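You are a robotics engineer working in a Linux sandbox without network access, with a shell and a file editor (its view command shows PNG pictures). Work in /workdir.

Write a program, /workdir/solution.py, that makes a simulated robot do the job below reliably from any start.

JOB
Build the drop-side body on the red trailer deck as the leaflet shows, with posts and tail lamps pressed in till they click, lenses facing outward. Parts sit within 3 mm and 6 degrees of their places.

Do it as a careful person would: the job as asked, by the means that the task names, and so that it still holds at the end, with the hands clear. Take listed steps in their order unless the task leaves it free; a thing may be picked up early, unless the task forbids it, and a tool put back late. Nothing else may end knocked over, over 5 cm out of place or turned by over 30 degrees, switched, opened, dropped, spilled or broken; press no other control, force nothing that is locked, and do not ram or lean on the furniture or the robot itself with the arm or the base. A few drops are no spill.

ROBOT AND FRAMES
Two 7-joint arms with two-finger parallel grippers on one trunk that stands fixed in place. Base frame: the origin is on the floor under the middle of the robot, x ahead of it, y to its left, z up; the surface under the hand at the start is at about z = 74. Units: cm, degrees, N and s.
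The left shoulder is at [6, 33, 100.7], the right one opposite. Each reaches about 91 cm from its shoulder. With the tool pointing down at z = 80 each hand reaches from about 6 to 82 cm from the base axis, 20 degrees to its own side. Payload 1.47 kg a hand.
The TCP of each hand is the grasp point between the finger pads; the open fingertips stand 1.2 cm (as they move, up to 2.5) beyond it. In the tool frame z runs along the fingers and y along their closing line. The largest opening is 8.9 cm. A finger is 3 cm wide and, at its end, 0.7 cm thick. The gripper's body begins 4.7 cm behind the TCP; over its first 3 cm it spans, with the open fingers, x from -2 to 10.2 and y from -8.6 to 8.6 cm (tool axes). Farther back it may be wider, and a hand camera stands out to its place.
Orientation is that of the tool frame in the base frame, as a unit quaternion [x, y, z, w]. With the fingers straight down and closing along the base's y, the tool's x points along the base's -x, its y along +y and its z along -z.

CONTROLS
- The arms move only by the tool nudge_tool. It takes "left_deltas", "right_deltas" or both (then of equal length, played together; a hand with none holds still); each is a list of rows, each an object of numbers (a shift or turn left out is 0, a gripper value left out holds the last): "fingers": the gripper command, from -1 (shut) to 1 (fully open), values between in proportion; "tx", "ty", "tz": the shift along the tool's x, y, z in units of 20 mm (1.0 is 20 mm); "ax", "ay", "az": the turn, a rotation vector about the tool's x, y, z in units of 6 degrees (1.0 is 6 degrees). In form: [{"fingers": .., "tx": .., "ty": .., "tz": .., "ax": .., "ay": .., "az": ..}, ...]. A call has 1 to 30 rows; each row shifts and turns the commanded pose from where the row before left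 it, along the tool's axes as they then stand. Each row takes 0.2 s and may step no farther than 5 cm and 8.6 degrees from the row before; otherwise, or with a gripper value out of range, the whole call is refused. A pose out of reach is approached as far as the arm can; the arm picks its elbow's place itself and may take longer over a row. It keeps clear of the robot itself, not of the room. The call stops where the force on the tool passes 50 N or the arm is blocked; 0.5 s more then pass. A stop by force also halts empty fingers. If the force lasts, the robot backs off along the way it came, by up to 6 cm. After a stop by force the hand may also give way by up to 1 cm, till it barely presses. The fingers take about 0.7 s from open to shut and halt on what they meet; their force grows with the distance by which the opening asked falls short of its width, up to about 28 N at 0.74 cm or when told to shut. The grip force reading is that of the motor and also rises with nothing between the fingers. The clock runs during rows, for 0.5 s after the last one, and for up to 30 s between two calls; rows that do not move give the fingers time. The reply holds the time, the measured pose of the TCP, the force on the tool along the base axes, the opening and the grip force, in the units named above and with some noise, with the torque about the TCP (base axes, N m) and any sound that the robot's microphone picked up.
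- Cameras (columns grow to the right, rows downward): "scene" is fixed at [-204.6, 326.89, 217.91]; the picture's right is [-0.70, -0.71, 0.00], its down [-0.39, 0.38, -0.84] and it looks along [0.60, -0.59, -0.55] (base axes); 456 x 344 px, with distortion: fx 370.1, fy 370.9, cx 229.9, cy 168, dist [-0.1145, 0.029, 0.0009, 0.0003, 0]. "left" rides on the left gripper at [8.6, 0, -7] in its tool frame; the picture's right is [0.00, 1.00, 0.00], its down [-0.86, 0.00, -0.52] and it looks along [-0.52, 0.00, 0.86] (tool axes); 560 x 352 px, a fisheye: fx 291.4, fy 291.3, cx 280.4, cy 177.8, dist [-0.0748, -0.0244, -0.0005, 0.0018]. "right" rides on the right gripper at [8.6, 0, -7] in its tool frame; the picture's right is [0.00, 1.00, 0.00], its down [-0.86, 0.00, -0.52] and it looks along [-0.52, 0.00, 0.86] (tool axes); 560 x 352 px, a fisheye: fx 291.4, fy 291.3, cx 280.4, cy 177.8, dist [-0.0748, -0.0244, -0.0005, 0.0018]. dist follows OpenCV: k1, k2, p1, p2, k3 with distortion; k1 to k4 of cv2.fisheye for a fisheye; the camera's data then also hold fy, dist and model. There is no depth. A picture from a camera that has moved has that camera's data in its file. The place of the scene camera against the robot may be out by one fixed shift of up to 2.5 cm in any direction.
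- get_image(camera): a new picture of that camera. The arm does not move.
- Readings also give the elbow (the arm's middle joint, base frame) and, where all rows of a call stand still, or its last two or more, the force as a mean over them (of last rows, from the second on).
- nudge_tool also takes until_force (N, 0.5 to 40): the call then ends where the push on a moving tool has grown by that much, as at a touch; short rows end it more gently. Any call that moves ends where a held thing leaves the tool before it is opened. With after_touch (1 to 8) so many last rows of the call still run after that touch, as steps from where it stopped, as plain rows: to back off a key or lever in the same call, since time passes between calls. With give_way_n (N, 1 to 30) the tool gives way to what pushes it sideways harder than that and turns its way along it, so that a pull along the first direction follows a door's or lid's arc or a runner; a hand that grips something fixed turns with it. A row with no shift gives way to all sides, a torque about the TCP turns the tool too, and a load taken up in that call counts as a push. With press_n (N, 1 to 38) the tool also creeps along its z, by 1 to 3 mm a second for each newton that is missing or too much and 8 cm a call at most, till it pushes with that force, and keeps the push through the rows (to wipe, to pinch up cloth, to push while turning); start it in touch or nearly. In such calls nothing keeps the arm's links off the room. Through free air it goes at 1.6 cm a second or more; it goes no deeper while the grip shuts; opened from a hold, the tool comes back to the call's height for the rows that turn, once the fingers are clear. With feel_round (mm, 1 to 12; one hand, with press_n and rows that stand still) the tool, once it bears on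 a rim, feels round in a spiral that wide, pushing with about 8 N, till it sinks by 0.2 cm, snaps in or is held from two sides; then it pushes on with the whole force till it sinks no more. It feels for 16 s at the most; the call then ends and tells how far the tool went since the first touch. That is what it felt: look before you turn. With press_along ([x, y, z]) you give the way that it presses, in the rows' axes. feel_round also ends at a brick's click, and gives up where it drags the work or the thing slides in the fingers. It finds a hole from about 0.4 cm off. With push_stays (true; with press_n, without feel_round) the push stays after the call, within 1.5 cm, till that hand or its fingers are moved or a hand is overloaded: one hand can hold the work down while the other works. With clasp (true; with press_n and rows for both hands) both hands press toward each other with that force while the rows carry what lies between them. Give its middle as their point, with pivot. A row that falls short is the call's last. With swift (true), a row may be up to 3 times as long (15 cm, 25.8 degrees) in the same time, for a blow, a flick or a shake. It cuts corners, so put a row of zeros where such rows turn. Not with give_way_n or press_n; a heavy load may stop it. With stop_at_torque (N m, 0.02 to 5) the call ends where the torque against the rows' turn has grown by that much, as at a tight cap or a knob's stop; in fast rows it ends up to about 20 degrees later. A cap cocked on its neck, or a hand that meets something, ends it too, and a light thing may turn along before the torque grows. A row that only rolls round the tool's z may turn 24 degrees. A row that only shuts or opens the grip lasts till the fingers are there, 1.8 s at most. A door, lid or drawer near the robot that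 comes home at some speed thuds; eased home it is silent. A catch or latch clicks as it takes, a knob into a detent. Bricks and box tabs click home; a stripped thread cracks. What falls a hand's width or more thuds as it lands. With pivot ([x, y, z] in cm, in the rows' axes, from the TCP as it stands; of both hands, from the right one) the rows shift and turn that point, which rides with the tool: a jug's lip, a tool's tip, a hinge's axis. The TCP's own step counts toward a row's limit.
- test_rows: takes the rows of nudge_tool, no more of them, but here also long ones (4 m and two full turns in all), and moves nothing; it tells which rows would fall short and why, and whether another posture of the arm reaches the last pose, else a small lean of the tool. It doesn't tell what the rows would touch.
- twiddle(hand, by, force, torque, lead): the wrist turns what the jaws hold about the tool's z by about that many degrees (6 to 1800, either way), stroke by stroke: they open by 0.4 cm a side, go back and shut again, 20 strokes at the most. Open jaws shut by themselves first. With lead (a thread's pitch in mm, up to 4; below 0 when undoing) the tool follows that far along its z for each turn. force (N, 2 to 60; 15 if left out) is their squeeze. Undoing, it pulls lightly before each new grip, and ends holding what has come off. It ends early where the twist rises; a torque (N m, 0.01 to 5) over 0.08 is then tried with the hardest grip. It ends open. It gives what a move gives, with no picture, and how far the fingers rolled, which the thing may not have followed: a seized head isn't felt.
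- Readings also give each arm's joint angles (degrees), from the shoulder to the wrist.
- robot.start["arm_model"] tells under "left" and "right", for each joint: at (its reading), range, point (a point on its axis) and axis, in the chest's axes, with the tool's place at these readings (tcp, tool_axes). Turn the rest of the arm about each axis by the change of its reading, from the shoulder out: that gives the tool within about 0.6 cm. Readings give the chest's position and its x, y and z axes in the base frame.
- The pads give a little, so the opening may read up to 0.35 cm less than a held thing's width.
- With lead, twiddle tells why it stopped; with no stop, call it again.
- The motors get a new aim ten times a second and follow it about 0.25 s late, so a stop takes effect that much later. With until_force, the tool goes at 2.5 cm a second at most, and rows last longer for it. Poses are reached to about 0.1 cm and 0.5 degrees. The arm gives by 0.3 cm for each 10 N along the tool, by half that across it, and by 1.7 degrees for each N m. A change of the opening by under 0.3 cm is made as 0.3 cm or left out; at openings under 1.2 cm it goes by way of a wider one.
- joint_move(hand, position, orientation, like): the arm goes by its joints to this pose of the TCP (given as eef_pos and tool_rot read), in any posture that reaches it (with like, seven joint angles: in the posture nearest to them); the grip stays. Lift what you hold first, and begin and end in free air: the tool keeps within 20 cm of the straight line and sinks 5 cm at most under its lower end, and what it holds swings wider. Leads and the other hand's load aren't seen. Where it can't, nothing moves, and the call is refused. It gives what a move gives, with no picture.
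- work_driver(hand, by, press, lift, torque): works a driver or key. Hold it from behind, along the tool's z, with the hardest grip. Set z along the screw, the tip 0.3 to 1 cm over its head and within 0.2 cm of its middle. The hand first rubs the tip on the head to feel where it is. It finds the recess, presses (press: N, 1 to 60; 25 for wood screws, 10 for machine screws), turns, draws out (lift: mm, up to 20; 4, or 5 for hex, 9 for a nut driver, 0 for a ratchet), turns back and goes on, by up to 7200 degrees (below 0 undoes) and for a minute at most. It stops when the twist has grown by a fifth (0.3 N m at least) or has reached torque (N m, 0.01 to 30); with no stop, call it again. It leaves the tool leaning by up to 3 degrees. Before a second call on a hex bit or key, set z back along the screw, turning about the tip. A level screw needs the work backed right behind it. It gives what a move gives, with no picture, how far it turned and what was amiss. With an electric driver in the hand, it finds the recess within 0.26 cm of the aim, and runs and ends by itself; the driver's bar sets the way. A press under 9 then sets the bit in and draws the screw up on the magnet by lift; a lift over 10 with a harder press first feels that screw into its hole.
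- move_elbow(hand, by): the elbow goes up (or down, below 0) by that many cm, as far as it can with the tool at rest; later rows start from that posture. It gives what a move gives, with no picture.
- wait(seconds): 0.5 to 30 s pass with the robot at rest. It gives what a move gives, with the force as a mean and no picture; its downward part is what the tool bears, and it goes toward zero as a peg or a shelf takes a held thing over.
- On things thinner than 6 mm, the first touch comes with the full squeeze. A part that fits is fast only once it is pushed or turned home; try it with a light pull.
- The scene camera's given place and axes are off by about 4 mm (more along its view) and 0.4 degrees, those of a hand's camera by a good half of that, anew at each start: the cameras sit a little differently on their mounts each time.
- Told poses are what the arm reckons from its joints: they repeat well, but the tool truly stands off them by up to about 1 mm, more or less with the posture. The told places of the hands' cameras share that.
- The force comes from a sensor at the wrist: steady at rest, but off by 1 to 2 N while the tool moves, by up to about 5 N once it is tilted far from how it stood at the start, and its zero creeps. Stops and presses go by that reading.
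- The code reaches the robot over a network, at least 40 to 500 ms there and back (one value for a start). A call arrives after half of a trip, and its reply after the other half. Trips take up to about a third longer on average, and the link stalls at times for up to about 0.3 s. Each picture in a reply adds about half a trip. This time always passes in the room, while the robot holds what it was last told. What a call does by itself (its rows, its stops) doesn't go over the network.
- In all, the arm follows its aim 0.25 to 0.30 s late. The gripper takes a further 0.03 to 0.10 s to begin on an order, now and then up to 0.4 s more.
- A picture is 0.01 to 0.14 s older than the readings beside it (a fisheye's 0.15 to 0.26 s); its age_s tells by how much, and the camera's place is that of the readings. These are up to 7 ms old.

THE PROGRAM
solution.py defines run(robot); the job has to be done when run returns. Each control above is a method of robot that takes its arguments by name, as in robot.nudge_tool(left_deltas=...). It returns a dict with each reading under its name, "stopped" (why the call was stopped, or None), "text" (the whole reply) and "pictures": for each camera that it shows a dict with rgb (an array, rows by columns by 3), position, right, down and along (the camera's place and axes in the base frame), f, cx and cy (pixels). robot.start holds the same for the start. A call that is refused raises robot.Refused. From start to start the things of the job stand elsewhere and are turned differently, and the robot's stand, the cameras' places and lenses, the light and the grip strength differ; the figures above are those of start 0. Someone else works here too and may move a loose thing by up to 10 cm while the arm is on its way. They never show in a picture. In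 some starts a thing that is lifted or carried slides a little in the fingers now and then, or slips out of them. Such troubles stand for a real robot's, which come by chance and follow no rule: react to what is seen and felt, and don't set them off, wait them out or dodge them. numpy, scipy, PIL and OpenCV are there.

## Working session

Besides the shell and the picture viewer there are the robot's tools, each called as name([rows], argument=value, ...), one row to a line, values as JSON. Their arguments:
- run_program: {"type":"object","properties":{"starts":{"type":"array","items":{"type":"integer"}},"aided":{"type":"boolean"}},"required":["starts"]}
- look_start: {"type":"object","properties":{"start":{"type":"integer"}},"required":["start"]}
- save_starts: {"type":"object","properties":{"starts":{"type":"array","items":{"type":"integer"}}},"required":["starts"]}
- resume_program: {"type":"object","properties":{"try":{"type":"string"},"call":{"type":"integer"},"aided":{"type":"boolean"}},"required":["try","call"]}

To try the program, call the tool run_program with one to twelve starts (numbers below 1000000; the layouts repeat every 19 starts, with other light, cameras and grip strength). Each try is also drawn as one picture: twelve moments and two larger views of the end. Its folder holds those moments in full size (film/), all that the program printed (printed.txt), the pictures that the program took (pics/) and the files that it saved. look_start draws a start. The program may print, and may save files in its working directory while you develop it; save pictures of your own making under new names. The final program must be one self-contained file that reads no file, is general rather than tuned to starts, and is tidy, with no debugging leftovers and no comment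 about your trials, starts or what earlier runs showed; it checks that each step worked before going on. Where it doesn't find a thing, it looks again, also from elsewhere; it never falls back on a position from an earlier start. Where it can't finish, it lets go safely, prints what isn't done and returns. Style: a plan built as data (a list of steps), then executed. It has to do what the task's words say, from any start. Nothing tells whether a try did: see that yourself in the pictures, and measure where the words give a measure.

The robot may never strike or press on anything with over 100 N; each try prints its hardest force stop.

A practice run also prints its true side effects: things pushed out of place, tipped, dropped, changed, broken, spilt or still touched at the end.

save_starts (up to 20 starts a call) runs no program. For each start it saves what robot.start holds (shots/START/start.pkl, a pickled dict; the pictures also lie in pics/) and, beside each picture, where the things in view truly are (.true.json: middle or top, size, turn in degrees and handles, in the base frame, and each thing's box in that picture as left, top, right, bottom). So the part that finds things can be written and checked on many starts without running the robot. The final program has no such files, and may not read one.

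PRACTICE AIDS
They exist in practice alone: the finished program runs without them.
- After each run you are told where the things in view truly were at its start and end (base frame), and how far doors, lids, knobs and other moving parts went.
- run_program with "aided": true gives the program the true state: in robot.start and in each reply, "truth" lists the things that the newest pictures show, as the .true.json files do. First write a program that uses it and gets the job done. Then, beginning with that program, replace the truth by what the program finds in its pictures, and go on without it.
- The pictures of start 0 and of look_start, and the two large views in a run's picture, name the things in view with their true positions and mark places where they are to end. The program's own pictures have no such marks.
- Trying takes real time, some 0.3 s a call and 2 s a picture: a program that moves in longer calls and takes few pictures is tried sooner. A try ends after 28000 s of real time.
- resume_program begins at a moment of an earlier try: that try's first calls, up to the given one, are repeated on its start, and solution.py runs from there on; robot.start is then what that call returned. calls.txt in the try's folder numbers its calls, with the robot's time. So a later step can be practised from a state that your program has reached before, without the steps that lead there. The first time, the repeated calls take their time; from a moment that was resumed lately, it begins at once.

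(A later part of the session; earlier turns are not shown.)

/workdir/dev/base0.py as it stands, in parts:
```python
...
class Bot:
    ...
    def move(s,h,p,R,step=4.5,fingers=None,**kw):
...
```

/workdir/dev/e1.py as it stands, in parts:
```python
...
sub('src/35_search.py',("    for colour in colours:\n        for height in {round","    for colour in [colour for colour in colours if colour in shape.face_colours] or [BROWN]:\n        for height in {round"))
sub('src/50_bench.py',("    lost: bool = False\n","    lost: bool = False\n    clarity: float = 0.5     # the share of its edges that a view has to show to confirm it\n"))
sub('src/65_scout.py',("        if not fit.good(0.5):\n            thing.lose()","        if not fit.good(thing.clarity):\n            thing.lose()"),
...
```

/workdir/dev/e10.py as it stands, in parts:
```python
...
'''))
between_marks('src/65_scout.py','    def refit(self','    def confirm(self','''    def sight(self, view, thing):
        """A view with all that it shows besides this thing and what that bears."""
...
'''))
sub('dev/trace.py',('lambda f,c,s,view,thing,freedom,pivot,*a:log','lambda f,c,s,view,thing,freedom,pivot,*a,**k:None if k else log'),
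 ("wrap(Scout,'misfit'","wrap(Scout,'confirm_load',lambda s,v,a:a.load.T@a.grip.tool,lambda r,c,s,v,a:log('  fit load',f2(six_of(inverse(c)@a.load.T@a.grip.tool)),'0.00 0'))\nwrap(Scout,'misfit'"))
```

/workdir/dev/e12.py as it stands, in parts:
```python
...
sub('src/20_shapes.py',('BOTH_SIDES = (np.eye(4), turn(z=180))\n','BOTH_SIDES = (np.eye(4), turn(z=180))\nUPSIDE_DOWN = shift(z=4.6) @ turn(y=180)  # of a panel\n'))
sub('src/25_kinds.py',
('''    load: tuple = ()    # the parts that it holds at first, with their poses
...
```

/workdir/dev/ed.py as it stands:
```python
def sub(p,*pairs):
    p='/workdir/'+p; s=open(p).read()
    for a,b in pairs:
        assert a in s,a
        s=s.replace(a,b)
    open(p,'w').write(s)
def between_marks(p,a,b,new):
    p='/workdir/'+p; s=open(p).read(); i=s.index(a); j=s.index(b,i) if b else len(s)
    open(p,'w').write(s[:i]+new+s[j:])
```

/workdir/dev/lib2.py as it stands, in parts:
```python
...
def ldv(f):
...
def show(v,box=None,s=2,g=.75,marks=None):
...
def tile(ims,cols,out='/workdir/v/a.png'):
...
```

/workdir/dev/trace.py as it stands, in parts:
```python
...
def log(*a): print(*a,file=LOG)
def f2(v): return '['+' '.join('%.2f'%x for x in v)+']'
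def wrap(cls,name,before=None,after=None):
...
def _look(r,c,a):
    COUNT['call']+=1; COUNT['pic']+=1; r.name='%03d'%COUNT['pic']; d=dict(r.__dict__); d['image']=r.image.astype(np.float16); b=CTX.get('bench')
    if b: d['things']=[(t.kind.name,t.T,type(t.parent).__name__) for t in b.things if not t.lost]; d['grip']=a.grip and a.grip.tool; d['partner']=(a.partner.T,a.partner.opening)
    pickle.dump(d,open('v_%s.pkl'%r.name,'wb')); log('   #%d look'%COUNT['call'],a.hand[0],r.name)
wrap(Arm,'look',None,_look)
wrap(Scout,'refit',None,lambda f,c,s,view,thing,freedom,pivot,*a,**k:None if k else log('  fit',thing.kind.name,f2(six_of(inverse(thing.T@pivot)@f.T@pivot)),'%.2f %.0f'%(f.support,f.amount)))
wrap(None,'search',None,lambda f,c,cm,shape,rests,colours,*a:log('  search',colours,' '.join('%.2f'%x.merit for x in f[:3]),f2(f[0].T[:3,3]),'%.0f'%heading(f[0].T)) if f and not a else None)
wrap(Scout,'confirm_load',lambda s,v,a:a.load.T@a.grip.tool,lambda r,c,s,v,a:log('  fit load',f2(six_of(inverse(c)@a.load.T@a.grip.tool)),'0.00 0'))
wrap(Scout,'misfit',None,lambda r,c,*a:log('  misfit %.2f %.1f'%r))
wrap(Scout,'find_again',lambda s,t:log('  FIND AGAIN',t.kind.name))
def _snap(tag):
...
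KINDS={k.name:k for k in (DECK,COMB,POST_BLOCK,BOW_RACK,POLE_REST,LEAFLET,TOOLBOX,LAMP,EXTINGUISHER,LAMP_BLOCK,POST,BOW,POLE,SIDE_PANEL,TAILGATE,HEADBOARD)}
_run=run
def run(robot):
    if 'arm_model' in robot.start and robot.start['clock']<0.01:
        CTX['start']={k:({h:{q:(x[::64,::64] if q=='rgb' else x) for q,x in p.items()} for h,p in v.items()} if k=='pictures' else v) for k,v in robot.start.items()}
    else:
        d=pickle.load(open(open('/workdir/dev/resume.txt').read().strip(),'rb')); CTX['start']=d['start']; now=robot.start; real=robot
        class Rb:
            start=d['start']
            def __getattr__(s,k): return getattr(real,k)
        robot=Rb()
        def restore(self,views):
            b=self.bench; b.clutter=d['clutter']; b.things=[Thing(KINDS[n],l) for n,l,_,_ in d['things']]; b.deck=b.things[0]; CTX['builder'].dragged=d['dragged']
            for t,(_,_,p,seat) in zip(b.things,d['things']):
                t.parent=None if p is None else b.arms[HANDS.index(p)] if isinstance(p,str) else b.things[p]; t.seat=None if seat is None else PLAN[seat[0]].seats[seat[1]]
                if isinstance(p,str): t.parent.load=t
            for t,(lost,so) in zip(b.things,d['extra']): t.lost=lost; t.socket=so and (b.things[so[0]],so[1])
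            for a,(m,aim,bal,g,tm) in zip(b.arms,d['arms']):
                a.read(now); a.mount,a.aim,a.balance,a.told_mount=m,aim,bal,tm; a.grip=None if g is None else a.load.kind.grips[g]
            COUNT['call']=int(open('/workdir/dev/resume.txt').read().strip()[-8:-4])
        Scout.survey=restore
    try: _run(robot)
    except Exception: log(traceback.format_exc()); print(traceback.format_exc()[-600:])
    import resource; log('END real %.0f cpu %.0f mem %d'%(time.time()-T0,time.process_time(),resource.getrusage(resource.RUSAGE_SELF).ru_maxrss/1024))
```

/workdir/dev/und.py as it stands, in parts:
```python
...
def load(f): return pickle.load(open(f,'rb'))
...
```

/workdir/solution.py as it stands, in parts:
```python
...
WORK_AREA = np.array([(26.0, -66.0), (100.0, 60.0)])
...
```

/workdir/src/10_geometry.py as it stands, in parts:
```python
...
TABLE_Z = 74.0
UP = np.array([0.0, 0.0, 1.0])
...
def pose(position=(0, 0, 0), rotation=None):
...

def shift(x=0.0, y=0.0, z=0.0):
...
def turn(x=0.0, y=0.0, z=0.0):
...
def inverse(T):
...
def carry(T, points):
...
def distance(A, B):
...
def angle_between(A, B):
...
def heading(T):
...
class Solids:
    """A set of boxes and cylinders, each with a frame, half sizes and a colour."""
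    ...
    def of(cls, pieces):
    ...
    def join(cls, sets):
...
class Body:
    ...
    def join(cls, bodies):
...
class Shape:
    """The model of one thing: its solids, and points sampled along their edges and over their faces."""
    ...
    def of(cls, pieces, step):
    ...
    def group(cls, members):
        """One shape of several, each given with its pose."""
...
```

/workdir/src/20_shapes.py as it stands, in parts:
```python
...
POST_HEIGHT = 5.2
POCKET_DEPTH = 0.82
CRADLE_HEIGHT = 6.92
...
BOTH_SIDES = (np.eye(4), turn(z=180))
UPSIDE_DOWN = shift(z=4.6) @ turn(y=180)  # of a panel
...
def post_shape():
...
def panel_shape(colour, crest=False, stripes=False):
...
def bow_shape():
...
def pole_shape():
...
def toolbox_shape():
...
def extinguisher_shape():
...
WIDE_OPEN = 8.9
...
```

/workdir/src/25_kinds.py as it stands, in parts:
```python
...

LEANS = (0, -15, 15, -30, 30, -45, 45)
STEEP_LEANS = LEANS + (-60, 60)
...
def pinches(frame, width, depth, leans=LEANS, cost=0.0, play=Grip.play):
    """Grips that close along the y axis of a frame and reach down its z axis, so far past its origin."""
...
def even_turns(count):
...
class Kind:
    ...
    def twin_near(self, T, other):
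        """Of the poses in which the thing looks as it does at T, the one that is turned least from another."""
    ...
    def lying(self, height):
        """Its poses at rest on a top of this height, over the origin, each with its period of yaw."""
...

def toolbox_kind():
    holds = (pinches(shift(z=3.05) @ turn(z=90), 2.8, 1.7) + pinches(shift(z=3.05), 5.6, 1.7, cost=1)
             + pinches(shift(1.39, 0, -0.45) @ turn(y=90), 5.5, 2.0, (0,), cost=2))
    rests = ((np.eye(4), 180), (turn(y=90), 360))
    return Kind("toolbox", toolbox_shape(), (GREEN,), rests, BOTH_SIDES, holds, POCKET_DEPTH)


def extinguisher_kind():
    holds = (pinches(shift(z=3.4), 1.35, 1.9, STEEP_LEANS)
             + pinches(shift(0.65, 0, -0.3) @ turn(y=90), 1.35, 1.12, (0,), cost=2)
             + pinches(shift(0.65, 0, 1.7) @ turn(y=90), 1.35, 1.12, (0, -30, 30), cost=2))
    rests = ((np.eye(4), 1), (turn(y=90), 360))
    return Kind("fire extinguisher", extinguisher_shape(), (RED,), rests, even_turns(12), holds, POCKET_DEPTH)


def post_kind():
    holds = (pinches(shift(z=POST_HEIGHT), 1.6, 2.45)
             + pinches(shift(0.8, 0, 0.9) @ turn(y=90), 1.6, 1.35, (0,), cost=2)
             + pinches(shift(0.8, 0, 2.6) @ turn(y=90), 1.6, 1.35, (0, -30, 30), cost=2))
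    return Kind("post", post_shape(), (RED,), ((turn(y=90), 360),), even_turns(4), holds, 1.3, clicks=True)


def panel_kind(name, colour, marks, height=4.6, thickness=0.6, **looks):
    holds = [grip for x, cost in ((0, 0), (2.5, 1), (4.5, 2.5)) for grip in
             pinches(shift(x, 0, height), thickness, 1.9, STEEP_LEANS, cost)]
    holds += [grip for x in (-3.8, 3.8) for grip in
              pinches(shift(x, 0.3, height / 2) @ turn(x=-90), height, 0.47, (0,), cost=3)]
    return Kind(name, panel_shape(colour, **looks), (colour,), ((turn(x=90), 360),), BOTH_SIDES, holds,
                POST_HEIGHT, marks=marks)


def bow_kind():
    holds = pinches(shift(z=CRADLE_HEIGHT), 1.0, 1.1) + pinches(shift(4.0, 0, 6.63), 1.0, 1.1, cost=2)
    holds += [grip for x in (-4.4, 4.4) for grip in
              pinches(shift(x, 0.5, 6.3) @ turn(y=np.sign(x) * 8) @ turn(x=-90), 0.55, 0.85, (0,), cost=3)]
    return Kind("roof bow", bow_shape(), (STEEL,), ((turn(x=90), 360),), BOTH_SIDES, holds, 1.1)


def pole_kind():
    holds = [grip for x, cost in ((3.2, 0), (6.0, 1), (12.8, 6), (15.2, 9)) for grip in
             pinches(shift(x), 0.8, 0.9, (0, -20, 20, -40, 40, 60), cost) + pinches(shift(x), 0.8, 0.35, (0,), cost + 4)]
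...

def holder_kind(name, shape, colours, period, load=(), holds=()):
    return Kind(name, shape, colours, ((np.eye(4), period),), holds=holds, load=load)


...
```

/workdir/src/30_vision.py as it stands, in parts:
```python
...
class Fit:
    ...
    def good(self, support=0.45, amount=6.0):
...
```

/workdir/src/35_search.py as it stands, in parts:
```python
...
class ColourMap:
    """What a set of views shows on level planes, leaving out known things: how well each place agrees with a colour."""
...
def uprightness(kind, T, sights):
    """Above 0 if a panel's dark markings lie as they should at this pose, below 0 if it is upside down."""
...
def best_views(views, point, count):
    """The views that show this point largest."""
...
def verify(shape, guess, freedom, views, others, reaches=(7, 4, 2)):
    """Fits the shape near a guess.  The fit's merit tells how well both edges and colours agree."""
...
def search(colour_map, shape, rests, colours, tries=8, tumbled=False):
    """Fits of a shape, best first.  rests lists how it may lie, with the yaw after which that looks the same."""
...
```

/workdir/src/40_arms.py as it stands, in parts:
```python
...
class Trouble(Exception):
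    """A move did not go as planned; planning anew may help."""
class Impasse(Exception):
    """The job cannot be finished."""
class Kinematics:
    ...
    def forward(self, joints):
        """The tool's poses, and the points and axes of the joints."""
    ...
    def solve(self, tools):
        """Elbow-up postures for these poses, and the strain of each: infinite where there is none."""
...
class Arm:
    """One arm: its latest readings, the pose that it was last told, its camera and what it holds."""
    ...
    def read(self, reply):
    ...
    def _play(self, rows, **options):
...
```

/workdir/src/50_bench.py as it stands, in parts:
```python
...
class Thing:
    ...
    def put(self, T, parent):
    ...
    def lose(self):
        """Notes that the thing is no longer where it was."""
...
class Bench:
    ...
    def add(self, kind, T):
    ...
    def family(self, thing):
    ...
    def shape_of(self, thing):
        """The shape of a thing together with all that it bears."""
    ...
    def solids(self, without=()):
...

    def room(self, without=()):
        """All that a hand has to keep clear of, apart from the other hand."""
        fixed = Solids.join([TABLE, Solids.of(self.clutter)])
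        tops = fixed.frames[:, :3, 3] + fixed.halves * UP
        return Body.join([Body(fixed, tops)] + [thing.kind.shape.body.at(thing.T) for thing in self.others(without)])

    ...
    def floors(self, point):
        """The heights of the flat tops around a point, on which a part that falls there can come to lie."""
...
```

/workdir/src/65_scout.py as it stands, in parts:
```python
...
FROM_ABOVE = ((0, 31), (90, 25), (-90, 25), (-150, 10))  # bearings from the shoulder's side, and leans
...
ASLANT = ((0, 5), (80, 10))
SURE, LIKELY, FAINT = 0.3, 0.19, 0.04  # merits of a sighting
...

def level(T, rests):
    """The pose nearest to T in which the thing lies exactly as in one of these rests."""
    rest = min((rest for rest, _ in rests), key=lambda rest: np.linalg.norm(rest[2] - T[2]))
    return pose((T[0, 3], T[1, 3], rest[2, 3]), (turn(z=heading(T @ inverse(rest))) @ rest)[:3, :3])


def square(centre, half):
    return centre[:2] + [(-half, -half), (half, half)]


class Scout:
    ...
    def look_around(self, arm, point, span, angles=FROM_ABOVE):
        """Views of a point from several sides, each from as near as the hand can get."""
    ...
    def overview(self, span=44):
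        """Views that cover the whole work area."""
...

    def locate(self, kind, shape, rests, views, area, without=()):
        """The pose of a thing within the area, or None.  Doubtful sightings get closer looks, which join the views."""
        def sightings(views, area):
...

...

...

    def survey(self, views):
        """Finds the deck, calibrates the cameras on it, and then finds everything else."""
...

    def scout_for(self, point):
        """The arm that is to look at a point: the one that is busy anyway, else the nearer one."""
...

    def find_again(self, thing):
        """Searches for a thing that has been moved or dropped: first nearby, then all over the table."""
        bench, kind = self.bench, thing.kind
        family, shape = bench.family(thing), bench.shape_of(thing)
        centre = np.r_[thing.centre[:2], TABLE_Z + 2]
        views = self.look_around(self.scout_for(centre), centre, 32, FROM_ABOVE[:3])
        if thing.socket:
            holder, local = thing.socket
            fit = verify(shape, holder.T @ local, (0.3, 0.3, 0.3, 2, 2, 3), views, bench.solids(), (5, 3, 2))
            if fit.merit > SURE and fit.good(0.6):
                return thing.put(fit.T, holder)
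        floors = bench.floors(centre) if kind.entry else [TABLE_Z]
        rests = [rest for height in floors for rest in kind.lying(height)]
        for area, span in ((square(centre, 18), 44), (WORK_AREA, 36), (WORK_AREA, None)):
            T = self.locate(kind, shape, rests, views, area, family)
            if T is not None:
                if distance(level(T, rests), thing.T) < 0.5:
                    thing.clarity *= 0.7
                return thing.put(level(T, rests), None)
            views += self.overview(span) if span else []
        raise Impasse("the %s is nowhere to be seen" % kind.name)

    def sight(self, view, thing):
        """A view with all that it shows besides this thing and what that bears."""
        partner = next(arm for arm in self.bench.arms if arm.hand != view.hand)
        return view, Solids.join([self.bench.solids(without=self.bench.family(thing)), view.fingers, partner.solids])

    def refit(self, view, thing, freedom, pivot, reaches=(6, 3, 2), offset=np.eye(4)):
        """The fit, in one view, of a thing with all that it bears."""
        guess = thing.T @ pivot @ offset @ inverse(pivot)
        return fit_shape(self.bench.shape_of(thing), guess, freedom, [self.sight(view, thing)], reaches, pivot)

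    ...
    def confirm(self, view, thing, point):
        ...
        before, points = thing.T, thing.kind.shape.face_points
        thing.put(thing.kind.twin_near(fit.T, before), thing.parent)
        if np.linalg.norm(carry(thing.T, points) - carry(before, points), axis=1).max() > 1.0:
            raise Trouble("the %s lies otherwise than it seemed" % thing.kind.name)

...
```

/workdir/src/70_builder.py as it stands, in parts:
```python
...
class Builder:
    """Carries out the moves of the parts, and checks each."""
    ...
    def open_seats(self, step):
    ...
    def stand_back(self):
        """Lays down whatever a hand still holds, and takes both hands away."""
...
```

```bash
cd /workdir/dev && cat > e13.py <<'EOF'
from ed import *
sub('src/50_bench.py',('''    def room(self''','''    def scenery(self, without=()):
        """All that the cameras may see: the known things, the clutter and what lies in front of the table."""
        return Solids.join([self.solids(without), Solids.of(self.clutter + [FOREGROUND])])

    def room(self'''))
between_marks('src/65_scout.py','def level(','def square(','''def level(T, rests):
    """The pose nearest to T in which the thing lies exactly as in one of these rests, or T if it leans."""
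    rest = min((rest for rest, _ in rests), key=lambda rest: np.linalg.norm(rest[2] - T[2]))
    flat = pose((T[0, 3], T[1, 3], rest[2, 3]), (turn(z=heading(T @ inverse(rest))) @ rest)[:3, :3])
    return flat if distance(flat, T) < 0.5 and angle_between(flat, T) < 3 else T


''')
between_marks('src/65_scout.py','    def locate(','    def survey(','''    def locate(self, sightings, middle, views, area, sure, likely):
        """The best sighting's pose, or None.  Unless it is sure, it gets closer looks, which join the views."""
        doubted = []
        for fit in sightings(views, area) if views else []:
            centre = carry(fit.T, middle)
            if fit.merit > sure:
                return fit.T
            if fit.merit > FAINT and len(doubted) < 3 and all(np.linalg.norm(centre - place) > 5 for place in doubted):
                doubted.append(centre)
                views += self.look_around(self.scout_for(centre), centre, 23, ASLANT)
                closer = sightings(best_views(views, centre, 4), square(centre, 12))
                fit = max([replace(fit, merit=0.8 * fit.merit)] + closer, key=lambda fit: fit.merit)
                if fit.merit > likely:
                    return fit.T
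        return None

    def discover(self, kind, views):
        """Adds a thing of this kind to the bench; the list of views grows if it takes more looks."""
        def sightings(views, area):
            return search(ColourMap(views, self.bench.solids(), area), shape, rests, kind.colours)

        shape = Shape.group([(kind.shape, np.eye(4))] + [(part.shape, T) for part, T in kind.load])
        for rests, span in ((kind.lying(TABLE_Z)[:1], 38), (kind.lying(TABLE_Z), 50), (kind.lying(TABLE_Z), None)):
            T = self.locate(sightings, shape.centre, views, WORK_AREA, SURE, LIKELY)
            if T is not None:
                return self.bench.add(kind, level(T, rests))
            views += self.overview(span) if span else []
        raise Impasse("the %s is nowhere to be seen" % kind.name)

''')
between_marks('src/65_scout.py','    def find_again(','    def sight(','''    def find_again(self, thing):
        """Searches for a thing that has been moved or dropped: first nearby, then all over the table."""
        def sightings(views, area):
            return search(ColourMap(views, known, area), shape, rests, kind.colours, tumbled=kind.entry > 0)

        bench, kind, shape = self.bench, thing.kind, self.bench.shape_of(thing)
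        known = bench.scenery(without=bench.family(thing) + [arm.load for arm in bench.arms])
        centre = np.r_[thing.centre[:2], TABLE_Z + 2]
        views = self.look_around(self.scout_for(centre), centre, 32, FROM_ABOVE[:3])
        if thing.socket:
            holder, local = thing.socket
            fit = verify(shape, holder.T @ local, (0.3, 0.3, 0.3, 2, 2, 3), views, known, (5, 3, 2))
            if fit.merit > SURE and fit.good(0.6):
                return thing.put(fit.T, holder)
        rests = [rest for height in (bench.floors(centre) if kind.entry else [TABLE_Z]) for rest in kind.lying(height)]
        for area, span, likely in ((square(centre, 18), 44, SURE), (WORK_AREA, 36, SURE), (WORK_AREA, None, LIKELY)):
            T = self.locate(sightings, shape.centre, views, area, np.inf if kind.entry else SURE, likely)
            if T is not None:
                if distance(T, thing.T) < 0.5:
                    thing.clarity *= 0.7
                thing.put(level(T, rests), None)
                return self.turn_upright(thing, best_views(views, thing.centre, 4))
            views += self.overview(span) if span else []
        raise Impasse("the %s is nowhere to be seen" % kind.name)

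    def turn_upright(self, thing, views):
        """A loose panel's outline does not tell its top from its foot; its markings do."""
        if thing.kind.marks and uprightness(thing.kind, thing.T, [self.sight(view, thing) for view in views]) < -0.02:
            thing.put(thing.T @ UPSIDE_DOWN, thing.parent)

''')
sub('src/65_scout.py',('''        thing.put(thing.kind.twin_near(fit.T, before), thing.parent)
''','''        thing.put(thing.kind.twin_near(fit.T, before), thing.parent)
        self.turn_upright(thing, [view])
'''))
between_marks('src/25_kinds.py','def toolbox_kind(','def holder_kind(','''def toolbox_kind():
    lid, end = shift(z=3.05), shift(0, 2.75, 1.5) @ turn(x=-90)
    holds = (pinches(lid @ turn(z=90), 2.8, 1.7) + pinches(lid, 5.6, 1.7, cost=1)
             + pinches(shift(1.39, 0, -0.45) @ turn(y=90), 5.5, 2.0, (0,), cost=2)
             + pinches(shift(1.39, 0, 1.5) @ turn(y=90), 5.5, 2.0, FEW_LEANS, cost=3)
             + pinches(turn(x=180), 5.5, 1.2, cost=3) + pinches(turn(x=180) @ turn(z=90), 2.7, 1.2, cost=3)
             + pinches(end @ turn(z=90), 2.8, 1.5, cost=3))
    rests = ((np.eye(4), 180), (turn(y=90), 360), (turn(x=180), 180), (turn(x=90), 360))
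    return Kind("toolbox", toolbox_shape(), (GREEN,), rests, BOTH_SIDES, holds, POCKET_DEPTH)


def extinguisher_kind():
    holds = (pinches(shift(z=3.4), 1.35, 1.9, STEEP_LEANS)
             + pinches(shift(0.65, 0, -0.3) @ turn(y=90), 1.35, 1.12, (0, 20), cost=2)
             + pinches(shift(0.65, 0, 1.7) @ turn(y=90), 1.35, 1.12, cost=2))
    rests = ((np.eye(4), 1), (turn(y=90), 360))
    return Kind("fire extinguisher", extinguisher_shape(), (RED,), rests, even_turns(12), holds, POCKET_DEPTH)


def post_kind():
    holds = pinches(shift(z=POST_HEIGHT), 1.6, 2.45) + pinches(turn(x=180), 1.6, 1.5, FEW_LEANS, cost=3)
    for z, leans in ((0.9, (0, 20)), (2.6, LEANS), (4.4, (0, -20))):
        holds += pinches(shift(0.8, 0, z) @ turn(y=90), 1.6, 1.35, leans, cost=2)
    return Kind("post", post_shape(), (RED,), ((turn(y=90), 360),), even_turns(4), holds, 1.3, clicks=True)


def panel_kind(name, colour, marks, height=4.6, thickness=0.6, **looks):
    holds = pinches(shift(7.55, 0, 2.3) @ turn(y=90), thickness, 2.6, cost=4)
    for x, cost in ((0, 0), (2.5, 1), (4.5, 2.5)):
        holds += pinches(shift(x, 0, height), thickness, 1.9, STEEP_LEANS, cost)
    for x in (0, 4.5):
        holds += pinches(shift(x) @ turn(y=180), thickness, 1.9, cost=4)
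    for x in (0, -3.8, 3.8) + ((-2.0, 2.0) if "crest" in looks else (-6.0, 6.0)):
        holds += pinches(shift(x, 0.3, height / 2) @ turn(x=-90), height, 0.47, FEW_LEANS, 3 + abs(x) / 2, play=1.2)
    rests = ((turn(x=90), 360),)
    return Kind(name, panel_shape(colour, **looks), (colour,), rests, BOTH_SIDES, holds, POST_HEIGHT, marks=marks)


def bow_kind():
    holds = pinches(shift(z=CRADLE_HEIGHT), 1.0, 1.1) + pinches(shift(4.0, 0, 6.63), 1.0, 1.1, cost=2)
    for x, z, slope in ((2.6, 6.52, 3), (4.4, 6.3, 8), (6.4, 5.85, 23), (8.0, 3.0, 90)):
        for side in (1, -1):
            station = shift(side * x, 0, z) @ turn(y=side * slope)
            holds += pinches(station @ shift(y=0.5) @ turn(x=-90), 0.55, 0.85, FEW_LEANS, cost=2 + x / 3)
        if slope > 10:
            holds += pinches(station @ shift(z=0.27), 1.0, 1.1, (0, -30, 30), cost=30)
    holds += pinches(shift(3.0, 0, 6.25) @ turn(y=180), 1.0, 1.1, (0, -30, 30), cost=5)
    return Kind("roof bow", bow_shape(), (STEEL,), ((turn(x=90), 360),), BOTH_SIDES, holds, 1.1)


def pole_kind():
    holds = [grip for x, cost in ((3.2, 0), (6.0, 1), (12.8, 6), (15.2, 9)) for grip in
             pinches(shift(x), 0.8, 0.9, (0, -20, 20, -40, 40, 60), cost) + pinches(shift(x), 0.8, 0.35, (0,), cost + 4)]
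    twins = [side @ turn(x=roll) for side in BOTH_SIDES for roll in range(0, 360, 20)]
    return Kind("ridge pole", pole_shape(), (STEEL,), ((np.eye(4), 180),), twins, holds, 1.1)


''')
sub('src/25_kinds.py',('LEANS = (0, -15','FEW_LEANS = (0, -20, 20)\nLEANS = (0, -15'))
open('/workdir/dev/trace.py','a').write('''
if os.path.exists('/workdir/dev/drop.txt'):
    import random
    DROP=eval(open('/workdir/dev/drop.txt').read()); RND=random.Random()
    def _let_fall(arm,why):
        log('FORCED DROP',arm.load.kind.name,why,f2(arm.load.centre)); arm.load.fallen=getattr(arm.load,'fallen',0)+1
        arm._play([{'fingers':float(min(1,2*(arm.opening+1.0)/WIDE_OPEN-1))},{'tz':0.}]); part=arm.load; arm.load=arm.grip=None; part.lose(); raise Trouble('forced drop')
    _swing=Arm.swing
    def swing(arm,target):
        part=arm.load
        if part is not None and not getattr(part,'fallen',0) and RND.random()<DROP.get(part.kind.name,0):
            q=arm.kinematics.solve(target)[0][0]; s=RND.random()*1.15-.15
            if s>0: _swing(arm,arm.kinematics.forward((arm.joints+s*(q-arm.joints))[None])[0][0])
            _let_fall(arm,'swing %.2f'%s)
        return _swing(arm,target)
    Arm.swing=swing
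    _take=Builder.take
    def take(s,part,move):
        _take(s,part,move)
        if not getattr(part,'fallen',0) and part.socket and RND.random()<DROP.get(part.kind.name,0)*.3: _let_fall(move.arm,'lift')
    Builder.take=take
    _carry=Builder.carry_out
    def carry_out(s,step):
        while True:
            try: return _carry(s,step)
            except Impasse as e:
                log('GIVE UP',e); s.stand_back()
                loose=[t for t in s.bench.things if t.kind is step.kind and t.seat is None]; t=max(loose,key=lambda t:(t.lost,t.parent is None))
                if t.lost: t.put(shift(0,300,0),None)
                t.seat=s.open_seats(step)[0]
                for o in s.bench.things: o.lost=False
    Builder.carry_out=carry_out
def _found(r,c,s,t):
    s.pilot; tr=[x for x in CTX.get('truth') or [] if t.kind.name.split()[-1] in x['name']]
    x=min(tr,key=lambda x:np.linalg.norm(x['centre']-t.centre)) if tr else None
    log('  FOUND',f2(t.centre),'up',f2(t.T[2,:3]),type(t.parent).__name__,'truth',x and (f2(x['centre']-t.centre),x['tilt']))
wrap(Scout,'find_again',None,_found)
''')
sub('dev/trace.py',("wrap(Arm,'look',None,_look)","""wrap(Arm,'look',None,_look)
class Spy:
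    def __init__(s,r): s.r=r
    def __getattr__(s,k): return getattr(s.r,k)
    def get_image(s,**k):
        r=s.r.get_image(**k); CTX['truth']=r.get('truth'); return r"""),
("    try: _run(robot)","    try: _run(Spy(robot))"),
("d['grip']=a.grip","d['truth']=CTX.get('truth'); d['grip']=a.grip"),
("lambda f,c,cm,shape,rests,colours,*a:log('  search',colours,","lambda f,c,cm,shape,rests,colours,*a,**k:log('  search',"),
("f2(f[0].T[:3,3]),'%.0f'%heading(f[0].T))","np.round(carry(f[0].T,shape.centre),1))"))
EOF
python e13.py; cd ..; ./build.sh dev/trace.py; cd dev; cat > y28.py <<'EOF'
from lib2 import *
for k in KINDS.values():
    if k.entry: print(k.name,len(k.holds),len(k.grips),len({g.hold for g in k.grips}))
EOF
OMP_NUM_THREADS=1 python y28.py; cat rr.sh r1.py
```

```text
2328 solution.py
toolbox 78 100 50
tail lamp 78 78 78
fire extinguisher 36 324 27
post 42 128 32
roof bow 94 168 84
ridge pole 56 1656 46
side panel 126 208 104
tailgate 126 208 104
headboard 126 212 106
export OMP_NUM_THREADS=1; (timeout 550 python r1.py 0 1 2 3 4 5 6 7 8 9 > /tmp/a.txt 2>&1 &  timeout 550 python r1.py 10 11 12 13 14 15 16 17 18 > /tmp/b.txt 2>&1; wait); cat /tmp/a.txt /tmp/b.txt | sed -E 's/t([LR])([0-9]+)-s\1\2\b/\1\2/g; s/([LR])0\b/\1/g; s/-oL4.-tR4.-/~/g; s/-oR4.-tL4.-/~/g; s/\| (post|roof)( R[0-9]*)+ \|/|/g; s/\| (post|roof|fire|tool|side)( [LR][0-9]*)+ \|/|/g;s/\| (post|roof|fire|tool|side)( [LR][0-9]*)+ \|/|/g'
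from lib2 import *
KINDS={k.name:k for k in (DECK,COMB,POST_BLOCK,BOW_RACK,POLE_REST,LEAFLET,TOOLBOX,LAMP,EXTINGUISHER,LAMP_BLOCK)}
def bench_of(s):
    class Rb: start=load(f'/workdir/shots/{s}/start.pkl')
    arms=[Arm(Rb,h) for h in HANDS]; arms[0].partner,arms[1].partner=arms[1],arms[0]
    b=Bench(arms); found,b.clutter=load(f'/workdir/dev/w{s}.pkl')
    for n,T in found: b.add(KINDS[n],T)
    b.deck=b.things[0]; return b
def desc(r):
    o=''
    for m in r:
        t=m.place@m.grip.tool; o+=f"{m.act[0]}{m.arm.hand[0].upper()}{np.degrees(np.arccos(np.clip(-t[2,2],-1,1))):.0f}"; st=strains(m.arm,t)[0]; o+=(f'({st:.0f})' if st>8 else '')+'-'
    return o[:-1]
def go(s):
    b=bench_of(s); out=f'{s:2d}'; t=time.time()
    for step in PLAN:
        seats=list(step.seats); out+=f' | {step.kind.name[:4]}'
        parts=sorted([p for p in b.things if p.kind is step.kind],key=lambda p:p.T[0,3])
        for p in parts:
            r=plan_moves(b,p,seats)
            while r and r[-1].act=='drag':
                c=[x for x in b.things if x.kind is COMB][0]; out+=' D%.0f,%.0f'%tuple((r[-1].place-c.T)[:2,3]); c.put(r[-1].place,None); r=plan_moves(b,p,seats)
            if not r: out+=' NONE@%.0f,%.0f'%tuple(p.T[:2,3]); seat=seats[0]
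            else: out+=' '+desc(r); seat=r[-1].seat
            seats=[x for x in seats if x is not seat]; p.put(b.deck.T@seat,b.deck)
    return out+' %.0fs'%(time.time()-t)
if __name__=='__main__':
    for s in map(int,sys.argv[1:]): print(go(s),flush=True)
```

```bash
cd /workdir/dev && echo "{'tail lamp':.3,'fire extinguisher':.4,'toolbox':.5,'post':.22,'side panel':.4,'tailgate':.5,'headboard':.5,'roof bow':.5,'ridge pole':.6}" > drop.txt
```

```text
(no output)
```

run_program(starts=[1,2,5,7], aided=true)

```text
start 1: the program ran to its end; ended at 2532 s after 1243 calls; force stops 0; side effects: none; picture: runs/020_start1/film.png
truly, at the start (base frame, cm): trailer deck middle [59.1, -11.0, 76.3], turned -90.0 degrees; side panel middle [61.2, 22.8, 77.1], turned -90.0 degrees; side panel middle [64.5, 22.8, 77.1], turned -90.0 degrees; side panel middle [67.8, 22.8, 77.1], turned -90.0 degrees; side panel middle [71.1, 22.8, 77.1], turned -90.0 degrees; striped tailgate middle [74.4, 22.8, 77.1], turned -90.0 degrees; headboard middle [77.7, 22.8, 78.2], turned -90.0 degrees; roof bow middle [45.7, -48.7, 79.0], turned -83.0 degrees; roof bow middle [49.7, -48.2, 79.0], turned -83.0 degrees; roof bow middle [53.7, -47.8, 79.0], turned -83.0 degrees; ridge pole middle [76.1, -16.1, 77.4], turned -99.0 degrees; model toolbox middle [34.5, 5.1, 75.5], turned 94.0 degrees; model fire extinguisher middle [74.3, 6.8, 76.1], turned 143.0 degrees; body post middle [68.8, -43.4, 78.5], turned -106.0 degrees; body post middle [73.4, -44.7, 78.5], turned -106.0 degrees; body post middle [67.5, -48.0, 78.5], turned -106.0 degrees
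truly, at the end (base frame, cm): trailer deck middle [59.1, -11.0, 76.3], turned -90.0 degrees; side panel middle [51.1, -3.5, 80.9], turned -90.0 degrees; side panel middle [51.1, -19.6, 80.9], turned 90.0 degrees; side panel middle [67.1, -3.4, 80.9], turned 90.0 degrees; side panel middle [67.1, -19.6, 80.9], turned -90.0 degrees; striped tailgate middle [59.2, -27.6, 80.9], turned 0.0 degrees; headboard middle [59.1, 4.5, 82.0], turned 0.0 degrees; roof bow middle [59.7, 5.9, 85.2], turned 6.0 degrees; roof bow middle [51.1, -36.5, 75.2], turned -50.0 degrees; roof bow middle [36.0, 0.2, 74.6], turned 3.0 degrees; ridge pole middle [60.4, -12.3, 84.7], turned -92.0 degrees; model toolbox middle [56.6, 8.5, 79.3], turned 90.0 degrees; body post middle [67.2, -27.5, 81.1], turned 90.0 degrees; body post middle [51.1, -11.6, 81.1], turned 90.0 degrees; body post middle [67.1, -11.5, 81.1], turned 0.0 degrees; body post middle [51.1, 4.4, 81.1], turned 0.0 degrees
Trying again: forced drop
Trying again: forced drop
Trying again: the fire extinguisher was not where it had been
Trying again: forced drop
Trying again: the post slipped out of the fingers
Trying again: forced drop
Trying again: forced drop
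Trying again: forced drop
Trying again: the roof bow is not in its place
Trying again: forced drop
Trying again: the fingers missed the roof bow
Trying again: the fingers missed the roof bow
Trying again: the fingers missed the roof bow
Trying again: the fingers missed the roof bow
Trying again: the fingers missed the roof bow
Trying again: the fingers missed the roof bow
Trying again: the bow rack was not where it had been
Trying again: the bow rack was not where it had been
Trying again: the fingers missed the roof bow
Trying again: the bow rack was not where it had been
Trying again: the bow rack was not where it had been
Trying again: forced drop
Trying again: the ridge pole is not in its place
Trying again: the ridge pole lies otherwise than it seemed
Trying again: the ridge pole was not where it had been
Trying again: the ridge pole was not where it had been
Trying again: the ridge pole is not in its place
Trying again: the ridge pole was not where it had been
Trying again: the ridge pole was not where it had been

start 2: the program ran to its end; ended at 1205 s after 602 calls; force stops 0; side effects: none; picture: runs/020_start2/film.png
truly, at the start (base frame, cm): trailer deck middle [48.4, -2.0, 76.3], turned 153.0 degrees; side panel middle [64.3, 37.7, 77.1], turned -95.0 degrees; side panel middle [67.5, 37.5, 77.1], turned -95.0 degrees; side panel middle [70.8, 37.2, 77.1], turned -95.0 degrees; side panel middle [74.1, 36.9, 77.1], turned -95.0 degrees; striped tailgate middle [77.4, 36.7, 77.1], turned -95.0 degrees; headboard middle [80.7, 36.4, 78.2], turned -95.0 degrees; roof bow middle [39.6, -34.2, 79.0], turned -94.0 degrees; roof bow middle [43.6, -34.4, 79.0], turned -94.0 degrees; roof bow middle [47.6, -34.7, 79.0], turned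 -94.0 degrees; ridge pole middle [77.3, -2.0, 77.4], turned -93.0 degrees; model toolbox middle [46.5, 33.9, 75.5], turned 178.0 degrees; model fire extinguisher middle [62.7, 20.1, 76.1], turned 91.0 degrees; body post middle [73.5, -33.5, 78.5], turned -117.0 degrees; body post middle [77.8, -35.7, 78.5], turned -117.0 degrees; body post middle [71.3, -37.8, 78.5], turned -117.0 degrees
truly, at the end (base frame, cm): trailer deck middle [48.4, -2.0, 76.3], turned 153.0 degrees; side panel middle [62.9, 12.0, 76.3], turned -174.0 degrees; side panel middle [51.4, -12.6, 80.9], turned -27.0 degrees; side panel middle [44.6, 9.0, 80.9], turned -28.0 degrees; side panel middle [69.7, 31.0, 76.6], turned -97.0 degrees; striped tailgate middle [33.7, 5.7, 80.9], turned 63.0 degrees; headboard middle [80.7, 36.4, 78.2], turned -95.0 degrees; roof bow middle [62.2, -9.0, 87.8], turned -117.0 degrees; roof bow middle [47.9, -1.7, 87.8], turned -117.0 degrees; roof bow middle [33.7, 5.7, 87.8], turned -117.0 degrees; ridge pole middle [48.0, -1.7, 91.2], turned 153.0 degrees; model toolbox middle [47.7, -1.8, 80.1], turned 0.0 degrees; model fire extinguisher middle [63.6, -15.0, 79.9], turned -30.0 degrees; body post middle [51.6, 5.4, 81.1], turned -27.0 degrees; body post middle [30.1, -1.5, 81.1], turned -117.0 degrees; body post middle [58.5, -16.2, 81.1], turned 63.0 degrees
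Trying again: forced drop
Trying again: forced drop
Trying again: forced drop
Trying again: there is no clear way for the left hand
Trying again: there is no clear way for the left hand
Trying again: there is no clear way for the left hand
Trying again: there is no clear way for the left hand
Trying again: there is no clear way for the left hand
Trying again: there is no clear way for the left hand
Trying again: there is no clear way for the left hand
Trying again: forced drop
Trying again: forced drop
Trying again: forced drop
Trying again: there is no clear way for the left hand
Trying again: there is no clear way for the left hand
Trying again: there is no clear way for the left hand
Trying again: there is no clear way for the left hand
Trying again: there is no clear way for the left hand
Trying again: there is no clear way for the left hand
Trying again: there is no clear way for the left hand
Trying again: forced drop
Trying again: forced drop
Trying again: forced drop
Trying again: forced drop

start 5: the program ran to its end; ended at 4 s after 1 calls; force stops 0; side effects: none; picture: runs/020_start5/film.png
truly, at the start (base frame, cm): trailer deck middle [44.6, -22.2, 76.3], turned -2.0 degrees; side panel middle [67.0, 20.8, 77.1], turned -107.0 degrees; side panel middle [70.2, 19.9, 77.1], turned -107.0 degrees; side panel middle [73.4, 18.9, 77.1], turned -107.0 degrees; side panel middle [76.5, 18.0, 77.1], turned -107.0 degrees; striped tailgate middle [79.7, 17.1, 77.1], turned -107.0 degrees; headboard middle [82.9, 16.1, 78.2], turned -107.0 degrees; roof bow middle [42.9, -46.9, 79.0], turned -91.0 degrees; roof bow middle [46.9, -47.0, 79.0], turned -91.0 degrees; roof bow middle [50.9, -47.1, 79.0], turned -91.0 degrees; ridge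 pole middle [75.4, -18.0, 77.4], turned -90.0 degrees; model toolbox middle [67.4, -6.1, 75.5], turned -162.0 degrees; model fire extinguisher middle [57.3, 23.7, 76.1], turned -2.0 degrees; body post middle [68.4, -41.1, 78.5], turned -99.0 degrees; body post middle [73.1, -41.8, 78.5], turned -99.0 degrees; body post middle [67.6, -45.8, 78.5], turned -99.0 degrees
truly, at the end (base frame, cm): trailer deck middle [44.6, -22.2, 76.3], turned -2.0 degrees; side panel middle [67.0, 20.8, 77.1], turned -107.0 degrees; side panel middle [70.2, 19.9, 77.1], turned -107.0 degrees; side panel middle [73.4, 18.9, 77.1], turned -107.0 degrees; side panel middle [76.5, 18.0, 77.1], turned -107.0 degrees; striped tailgate middle [79.7, 17.1, 77.1], turned -107.0 degrees; headboard middle [82.9, 16.1, 78.2], turned -107.0 degrees; roof bow middle [42.9, -46.9, 79.0], turned -91.0 degrees; roof bow middle [46.9, -47.0, 79.0], turned -91.0 degrees; roof bow middle [50.9, -47.1, 79.0], turned -91.0 degrees; ridge pole middle [75.4, -18.0, 77.4], turned -90.0 degrees; model toolbox middle [67.4, -6.1, 75.5], turned -162.0 degrees; model fire extinguisher middle [57.3, 23.7, 76.1], turned -2.0 degrees; body post middle [68.4, -41.1, 78.5], turned -99.0 degrees; body post middle [73.1, -41.8, 78.5], turned -99.0 degrees; body post middle [67.6, -45.8, 78.5], turned -99.0 degrees
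Stopped: the pole rest is nowhere to be seen.
Not done: 2 x tail lamp.
Not done: 1 x fire extinguisher.
Not done: 1 x toolbox.
Not done: 6 x post.
Not done: 4 x side panel.
Not done: 1 x tailgate.
Not done: 1 x headboard.
Not done: 3 x roof bow.
Not done: 1 x ridge pole.

start 7: the program ran to its end; ended at 89 s after 43 calls; force stops 0; side effects: none; picture: runs/020_start7/film.png
truly, at the start (base frame, cm): trailer deck middle [46.0, -5.8, 76.3], turned -176.0 degrees; side panel middle [60.6, 28.2, 77.1], turned -92.0 degrees; side panel middle [63.9, 28.1, 77.1], turned -92.0 degrees; side panel middle [67.2, 28.0, 77.1], turned -92.0 degrees; side panel middle [70.5, 27.9, 77.1], turned -92.0 degrees; striped tailgate middle [73.8, 27.8, 77.1], turned -92.0 degrees; headboard middle [77.1, 27.7, 78.2], turned -92.0 degrees; roof bow middle [42.1, -40.4, 79.0], turned -91.0 degrees; roof bow middle [46.1, -40.5, 79.0], turned -91.0 degrees; roof bow middle [50.1, -40.6, 79.0], turned -91.0 degrees; ridge pole middle [73.2, -10.2, 77.4], turned -95.0 degrees; model toolbox middle [55.2, 44.5, 75.5], turned -143.0 degrees; model fire extinguisher middle [78.6, 15.2, 76.1], turned -33.0 degrees; body post middle [73.3, -38.3, 78.5], turned -68.0 degrees; body post middle [70.6, -44.6, 78.5], turned -68.0 degrees; body post middle [72.5, -49.0, 78.5], turned -68.0 degrees
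truly, at the end (base frame, cm): trailer deck middle [46.0, -5.8, 76.3], turned -176.0 degrees; side panel middle [60.6, 28.2, 77.1], turned -92.0 degrees; side panel middle [63.9, 28.1, 77.1], turned -92.0 degrees; side panel middle [67.2, 28.0, 77.1], turned -92.0 degrees; side panel middle [70.5, 27.9, 77.1], turned -92.0 degrees; striped tailgate middle [73.8, 27.8, 77.1], turned -92.0 degrees; headboard middle [77.1, 27.7, 78.2], turned -92.0 degrees; roof bow middle [42.1, -40.4, 79.0], turned -91.0 degrees; roof bow middle [46.1, -40.5, 79.0], turned -91.0 degrees; roof bow middle [50.1, -40.6, 79.0], turned -91.0 degrees; ridge pole middle [73.2, -10.2, 77.4], turned -95.0 degrees; model toolbox middle [55.2, 44.5, 75.5], turned -143.0 degrees; model fire extinguisher middle [78.6, 15.2, 76.1], turned -33.0 degrees; body post middle [68.8, -40.1, 78.5], turned -68.0 degrees; body post middle [73.3, -38.3, 78.5], turned -68.0 degrees; body post middle [70.6, -44.6, 78.5], turned -68.0 degrees
Stopped: the deck is nowhere to be seen.
Not done: 2 x tail lamp.
Not done: 1 x fire extinguisher.
Not done: 1 x toolbox.
Not done: 6 x post.
Not done: 4 x side panel.
Not done: 1 x tailgate.
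Not done: 1 x headboard.
Not done: 3 x roof bow.
Not done: 1 x ridge pole.
```

```bash
cd /workdir; cat runs/020_start5/log.txt | cut -c1-250 | head -30; python dev/lg.py 020_start7 | cut -c1-1500 | head -20
```

```text
  TROUBLE there is no clear way for the right hand
  TROUBLE there is no clear way for the right hand
   #1 t4 l swing [26.98 39.98 107.95] e [-0.02 -0.02 -0.05] 0.2 F [0. 0. 0.] w8.89  
  TROUBLE there is no clear way for the right hand
  TROUBLE there is no clear way for the right hand
  search 0.56 0.52 0.52 [ 44.7 -22.3  76.1]
  TROUBLE there is no clear way for the right hand
  TROUBLE there is no clear way for the right hand
  TROUBLE there is no clear way for the right hand
  TROUBLE there is no clear way for the right hand
  TROUBLE there is no clear way for the right hand
  TROUBLE there is no clear way for the right hand
  TROUBLE there is no clear way for the right hand
  TROUBLE there is no clear way for the right hand
  search 0.48 0.16 0.15 [74.8 18.6 77.8]
  search 0.42 0.23 0.21 [ 69.7 -46.1  78.1]
  search 0.54 0.32 0.29 [ 46.7 -46.8  78.5]
  search 0.16 0.15 0.14 [68.5 38.5 76. ]
  TROUBLE there is no clear way for the right hand
  TROUBLE there is no clear way for the right hand
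  search 0.16 0.13 0.12 [68.7 39.2 76. ]
  TROUBLE there is no clear way for the right hand
  TROUBLE there is no clear way for the right hand
  search 0.16 0.15 0.12 [75.5 -0.9 76. ]
  TROUBLE there is no clear way for the right hand
  TROUBLE there is no clear way for the right hand
  search 0.15 0.13 0.12 [68.9 51.6 76. ]
  TROUBLE there is no clear way for the right hand
  TROUBLE there is no clear way for the right hand
  TROUBLE there is no clear way for the right hand
 <001> <002> <003> <004> | search 0.09 [46.3 -9.5 76.2] <005> <006> <007> <008> <009> <010> | search 0.14 0.13 0.10 [45.8 -2.7 76.2] <011> <012> <013> <014> <015> <016> <017> <018>
43 END real 97 cpu 25 mem 418 | 
```

```bash
cd /workdir/dev && cat > y29.py <<'EOF'
from lib2 import *
for s in range(19):
    st=load(f'/workdir/shots/{s}/start.pkl'); print(s,np.round(st['left_eef_pos']),np.round(st['right_eef_pos']),'wall %.0f'%(lambda p:p[0][1,3]+p[1][1])(load(f'/workdir/dev/w{s}.pkl')[1][0]),end=' | ' if s%2==0 else '\n')
tile([show(ldv(f'/workdir/runs/020_start7/v_{i:03d}.pkl'),None,1) for i in (1,2,3,4,5,6)],3)
EOF
OMP_NUM_THREADS=1 python y29.py
```

```text
0 [ 46.  66. 103.] [ 41. -22. 106.] wall -59 | 1 [ 39.   6. 107.] [ 38. -26. 108.] wall -64
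2 [ 37.  13. 110.] [ 43. -17. 102.] wall -54 | 3 [ 41.  22. 108.] [ 44. -16. 104.] wall -58
4 [ 44.  16. 106.] [ 36. -15. 108.] wall -54 | 5 [46.  4. 98.] [ 23. -57. 106.] wall -69
6 [ 35.  61. 108.] [ 43. -17. 104.] wall -54 | 7 [ 45.  67. 105.] [ 43. -17. 106.] wall -59
8 [ 45.  67. 105.] [ 43. -17. 102.] wall -58 | 9 [ 39.  55. 106.] [ 24. -56. 103.] wall -69
10 [ 41.  53. 110.] [ 22. -57. 101.] wall -68 | 11 [ 36.  60. 110.] [ 41. -22. 104.] wall -54
12 [ 45.  67. 105.] [ 40. -23. 108.] wall -58 | 13 [ 34.  62. 103.] [ 44. -16. 102.] wall -54
14 [ 40.  24. 110.] [ 37. -14. 110.] wall -54 | 15 [ 46.  27. 100.] [ 42. -20. 107.] wall -58
16 [44. 67. 98.] [ 36. -15. 109.] wall -59 | 17 [ 39.   5. 107.] [ 43. -31. 105.] wall -64
18 [ 43.  16. 107.] [ 42. -19. 105.] wall -59 | 
```

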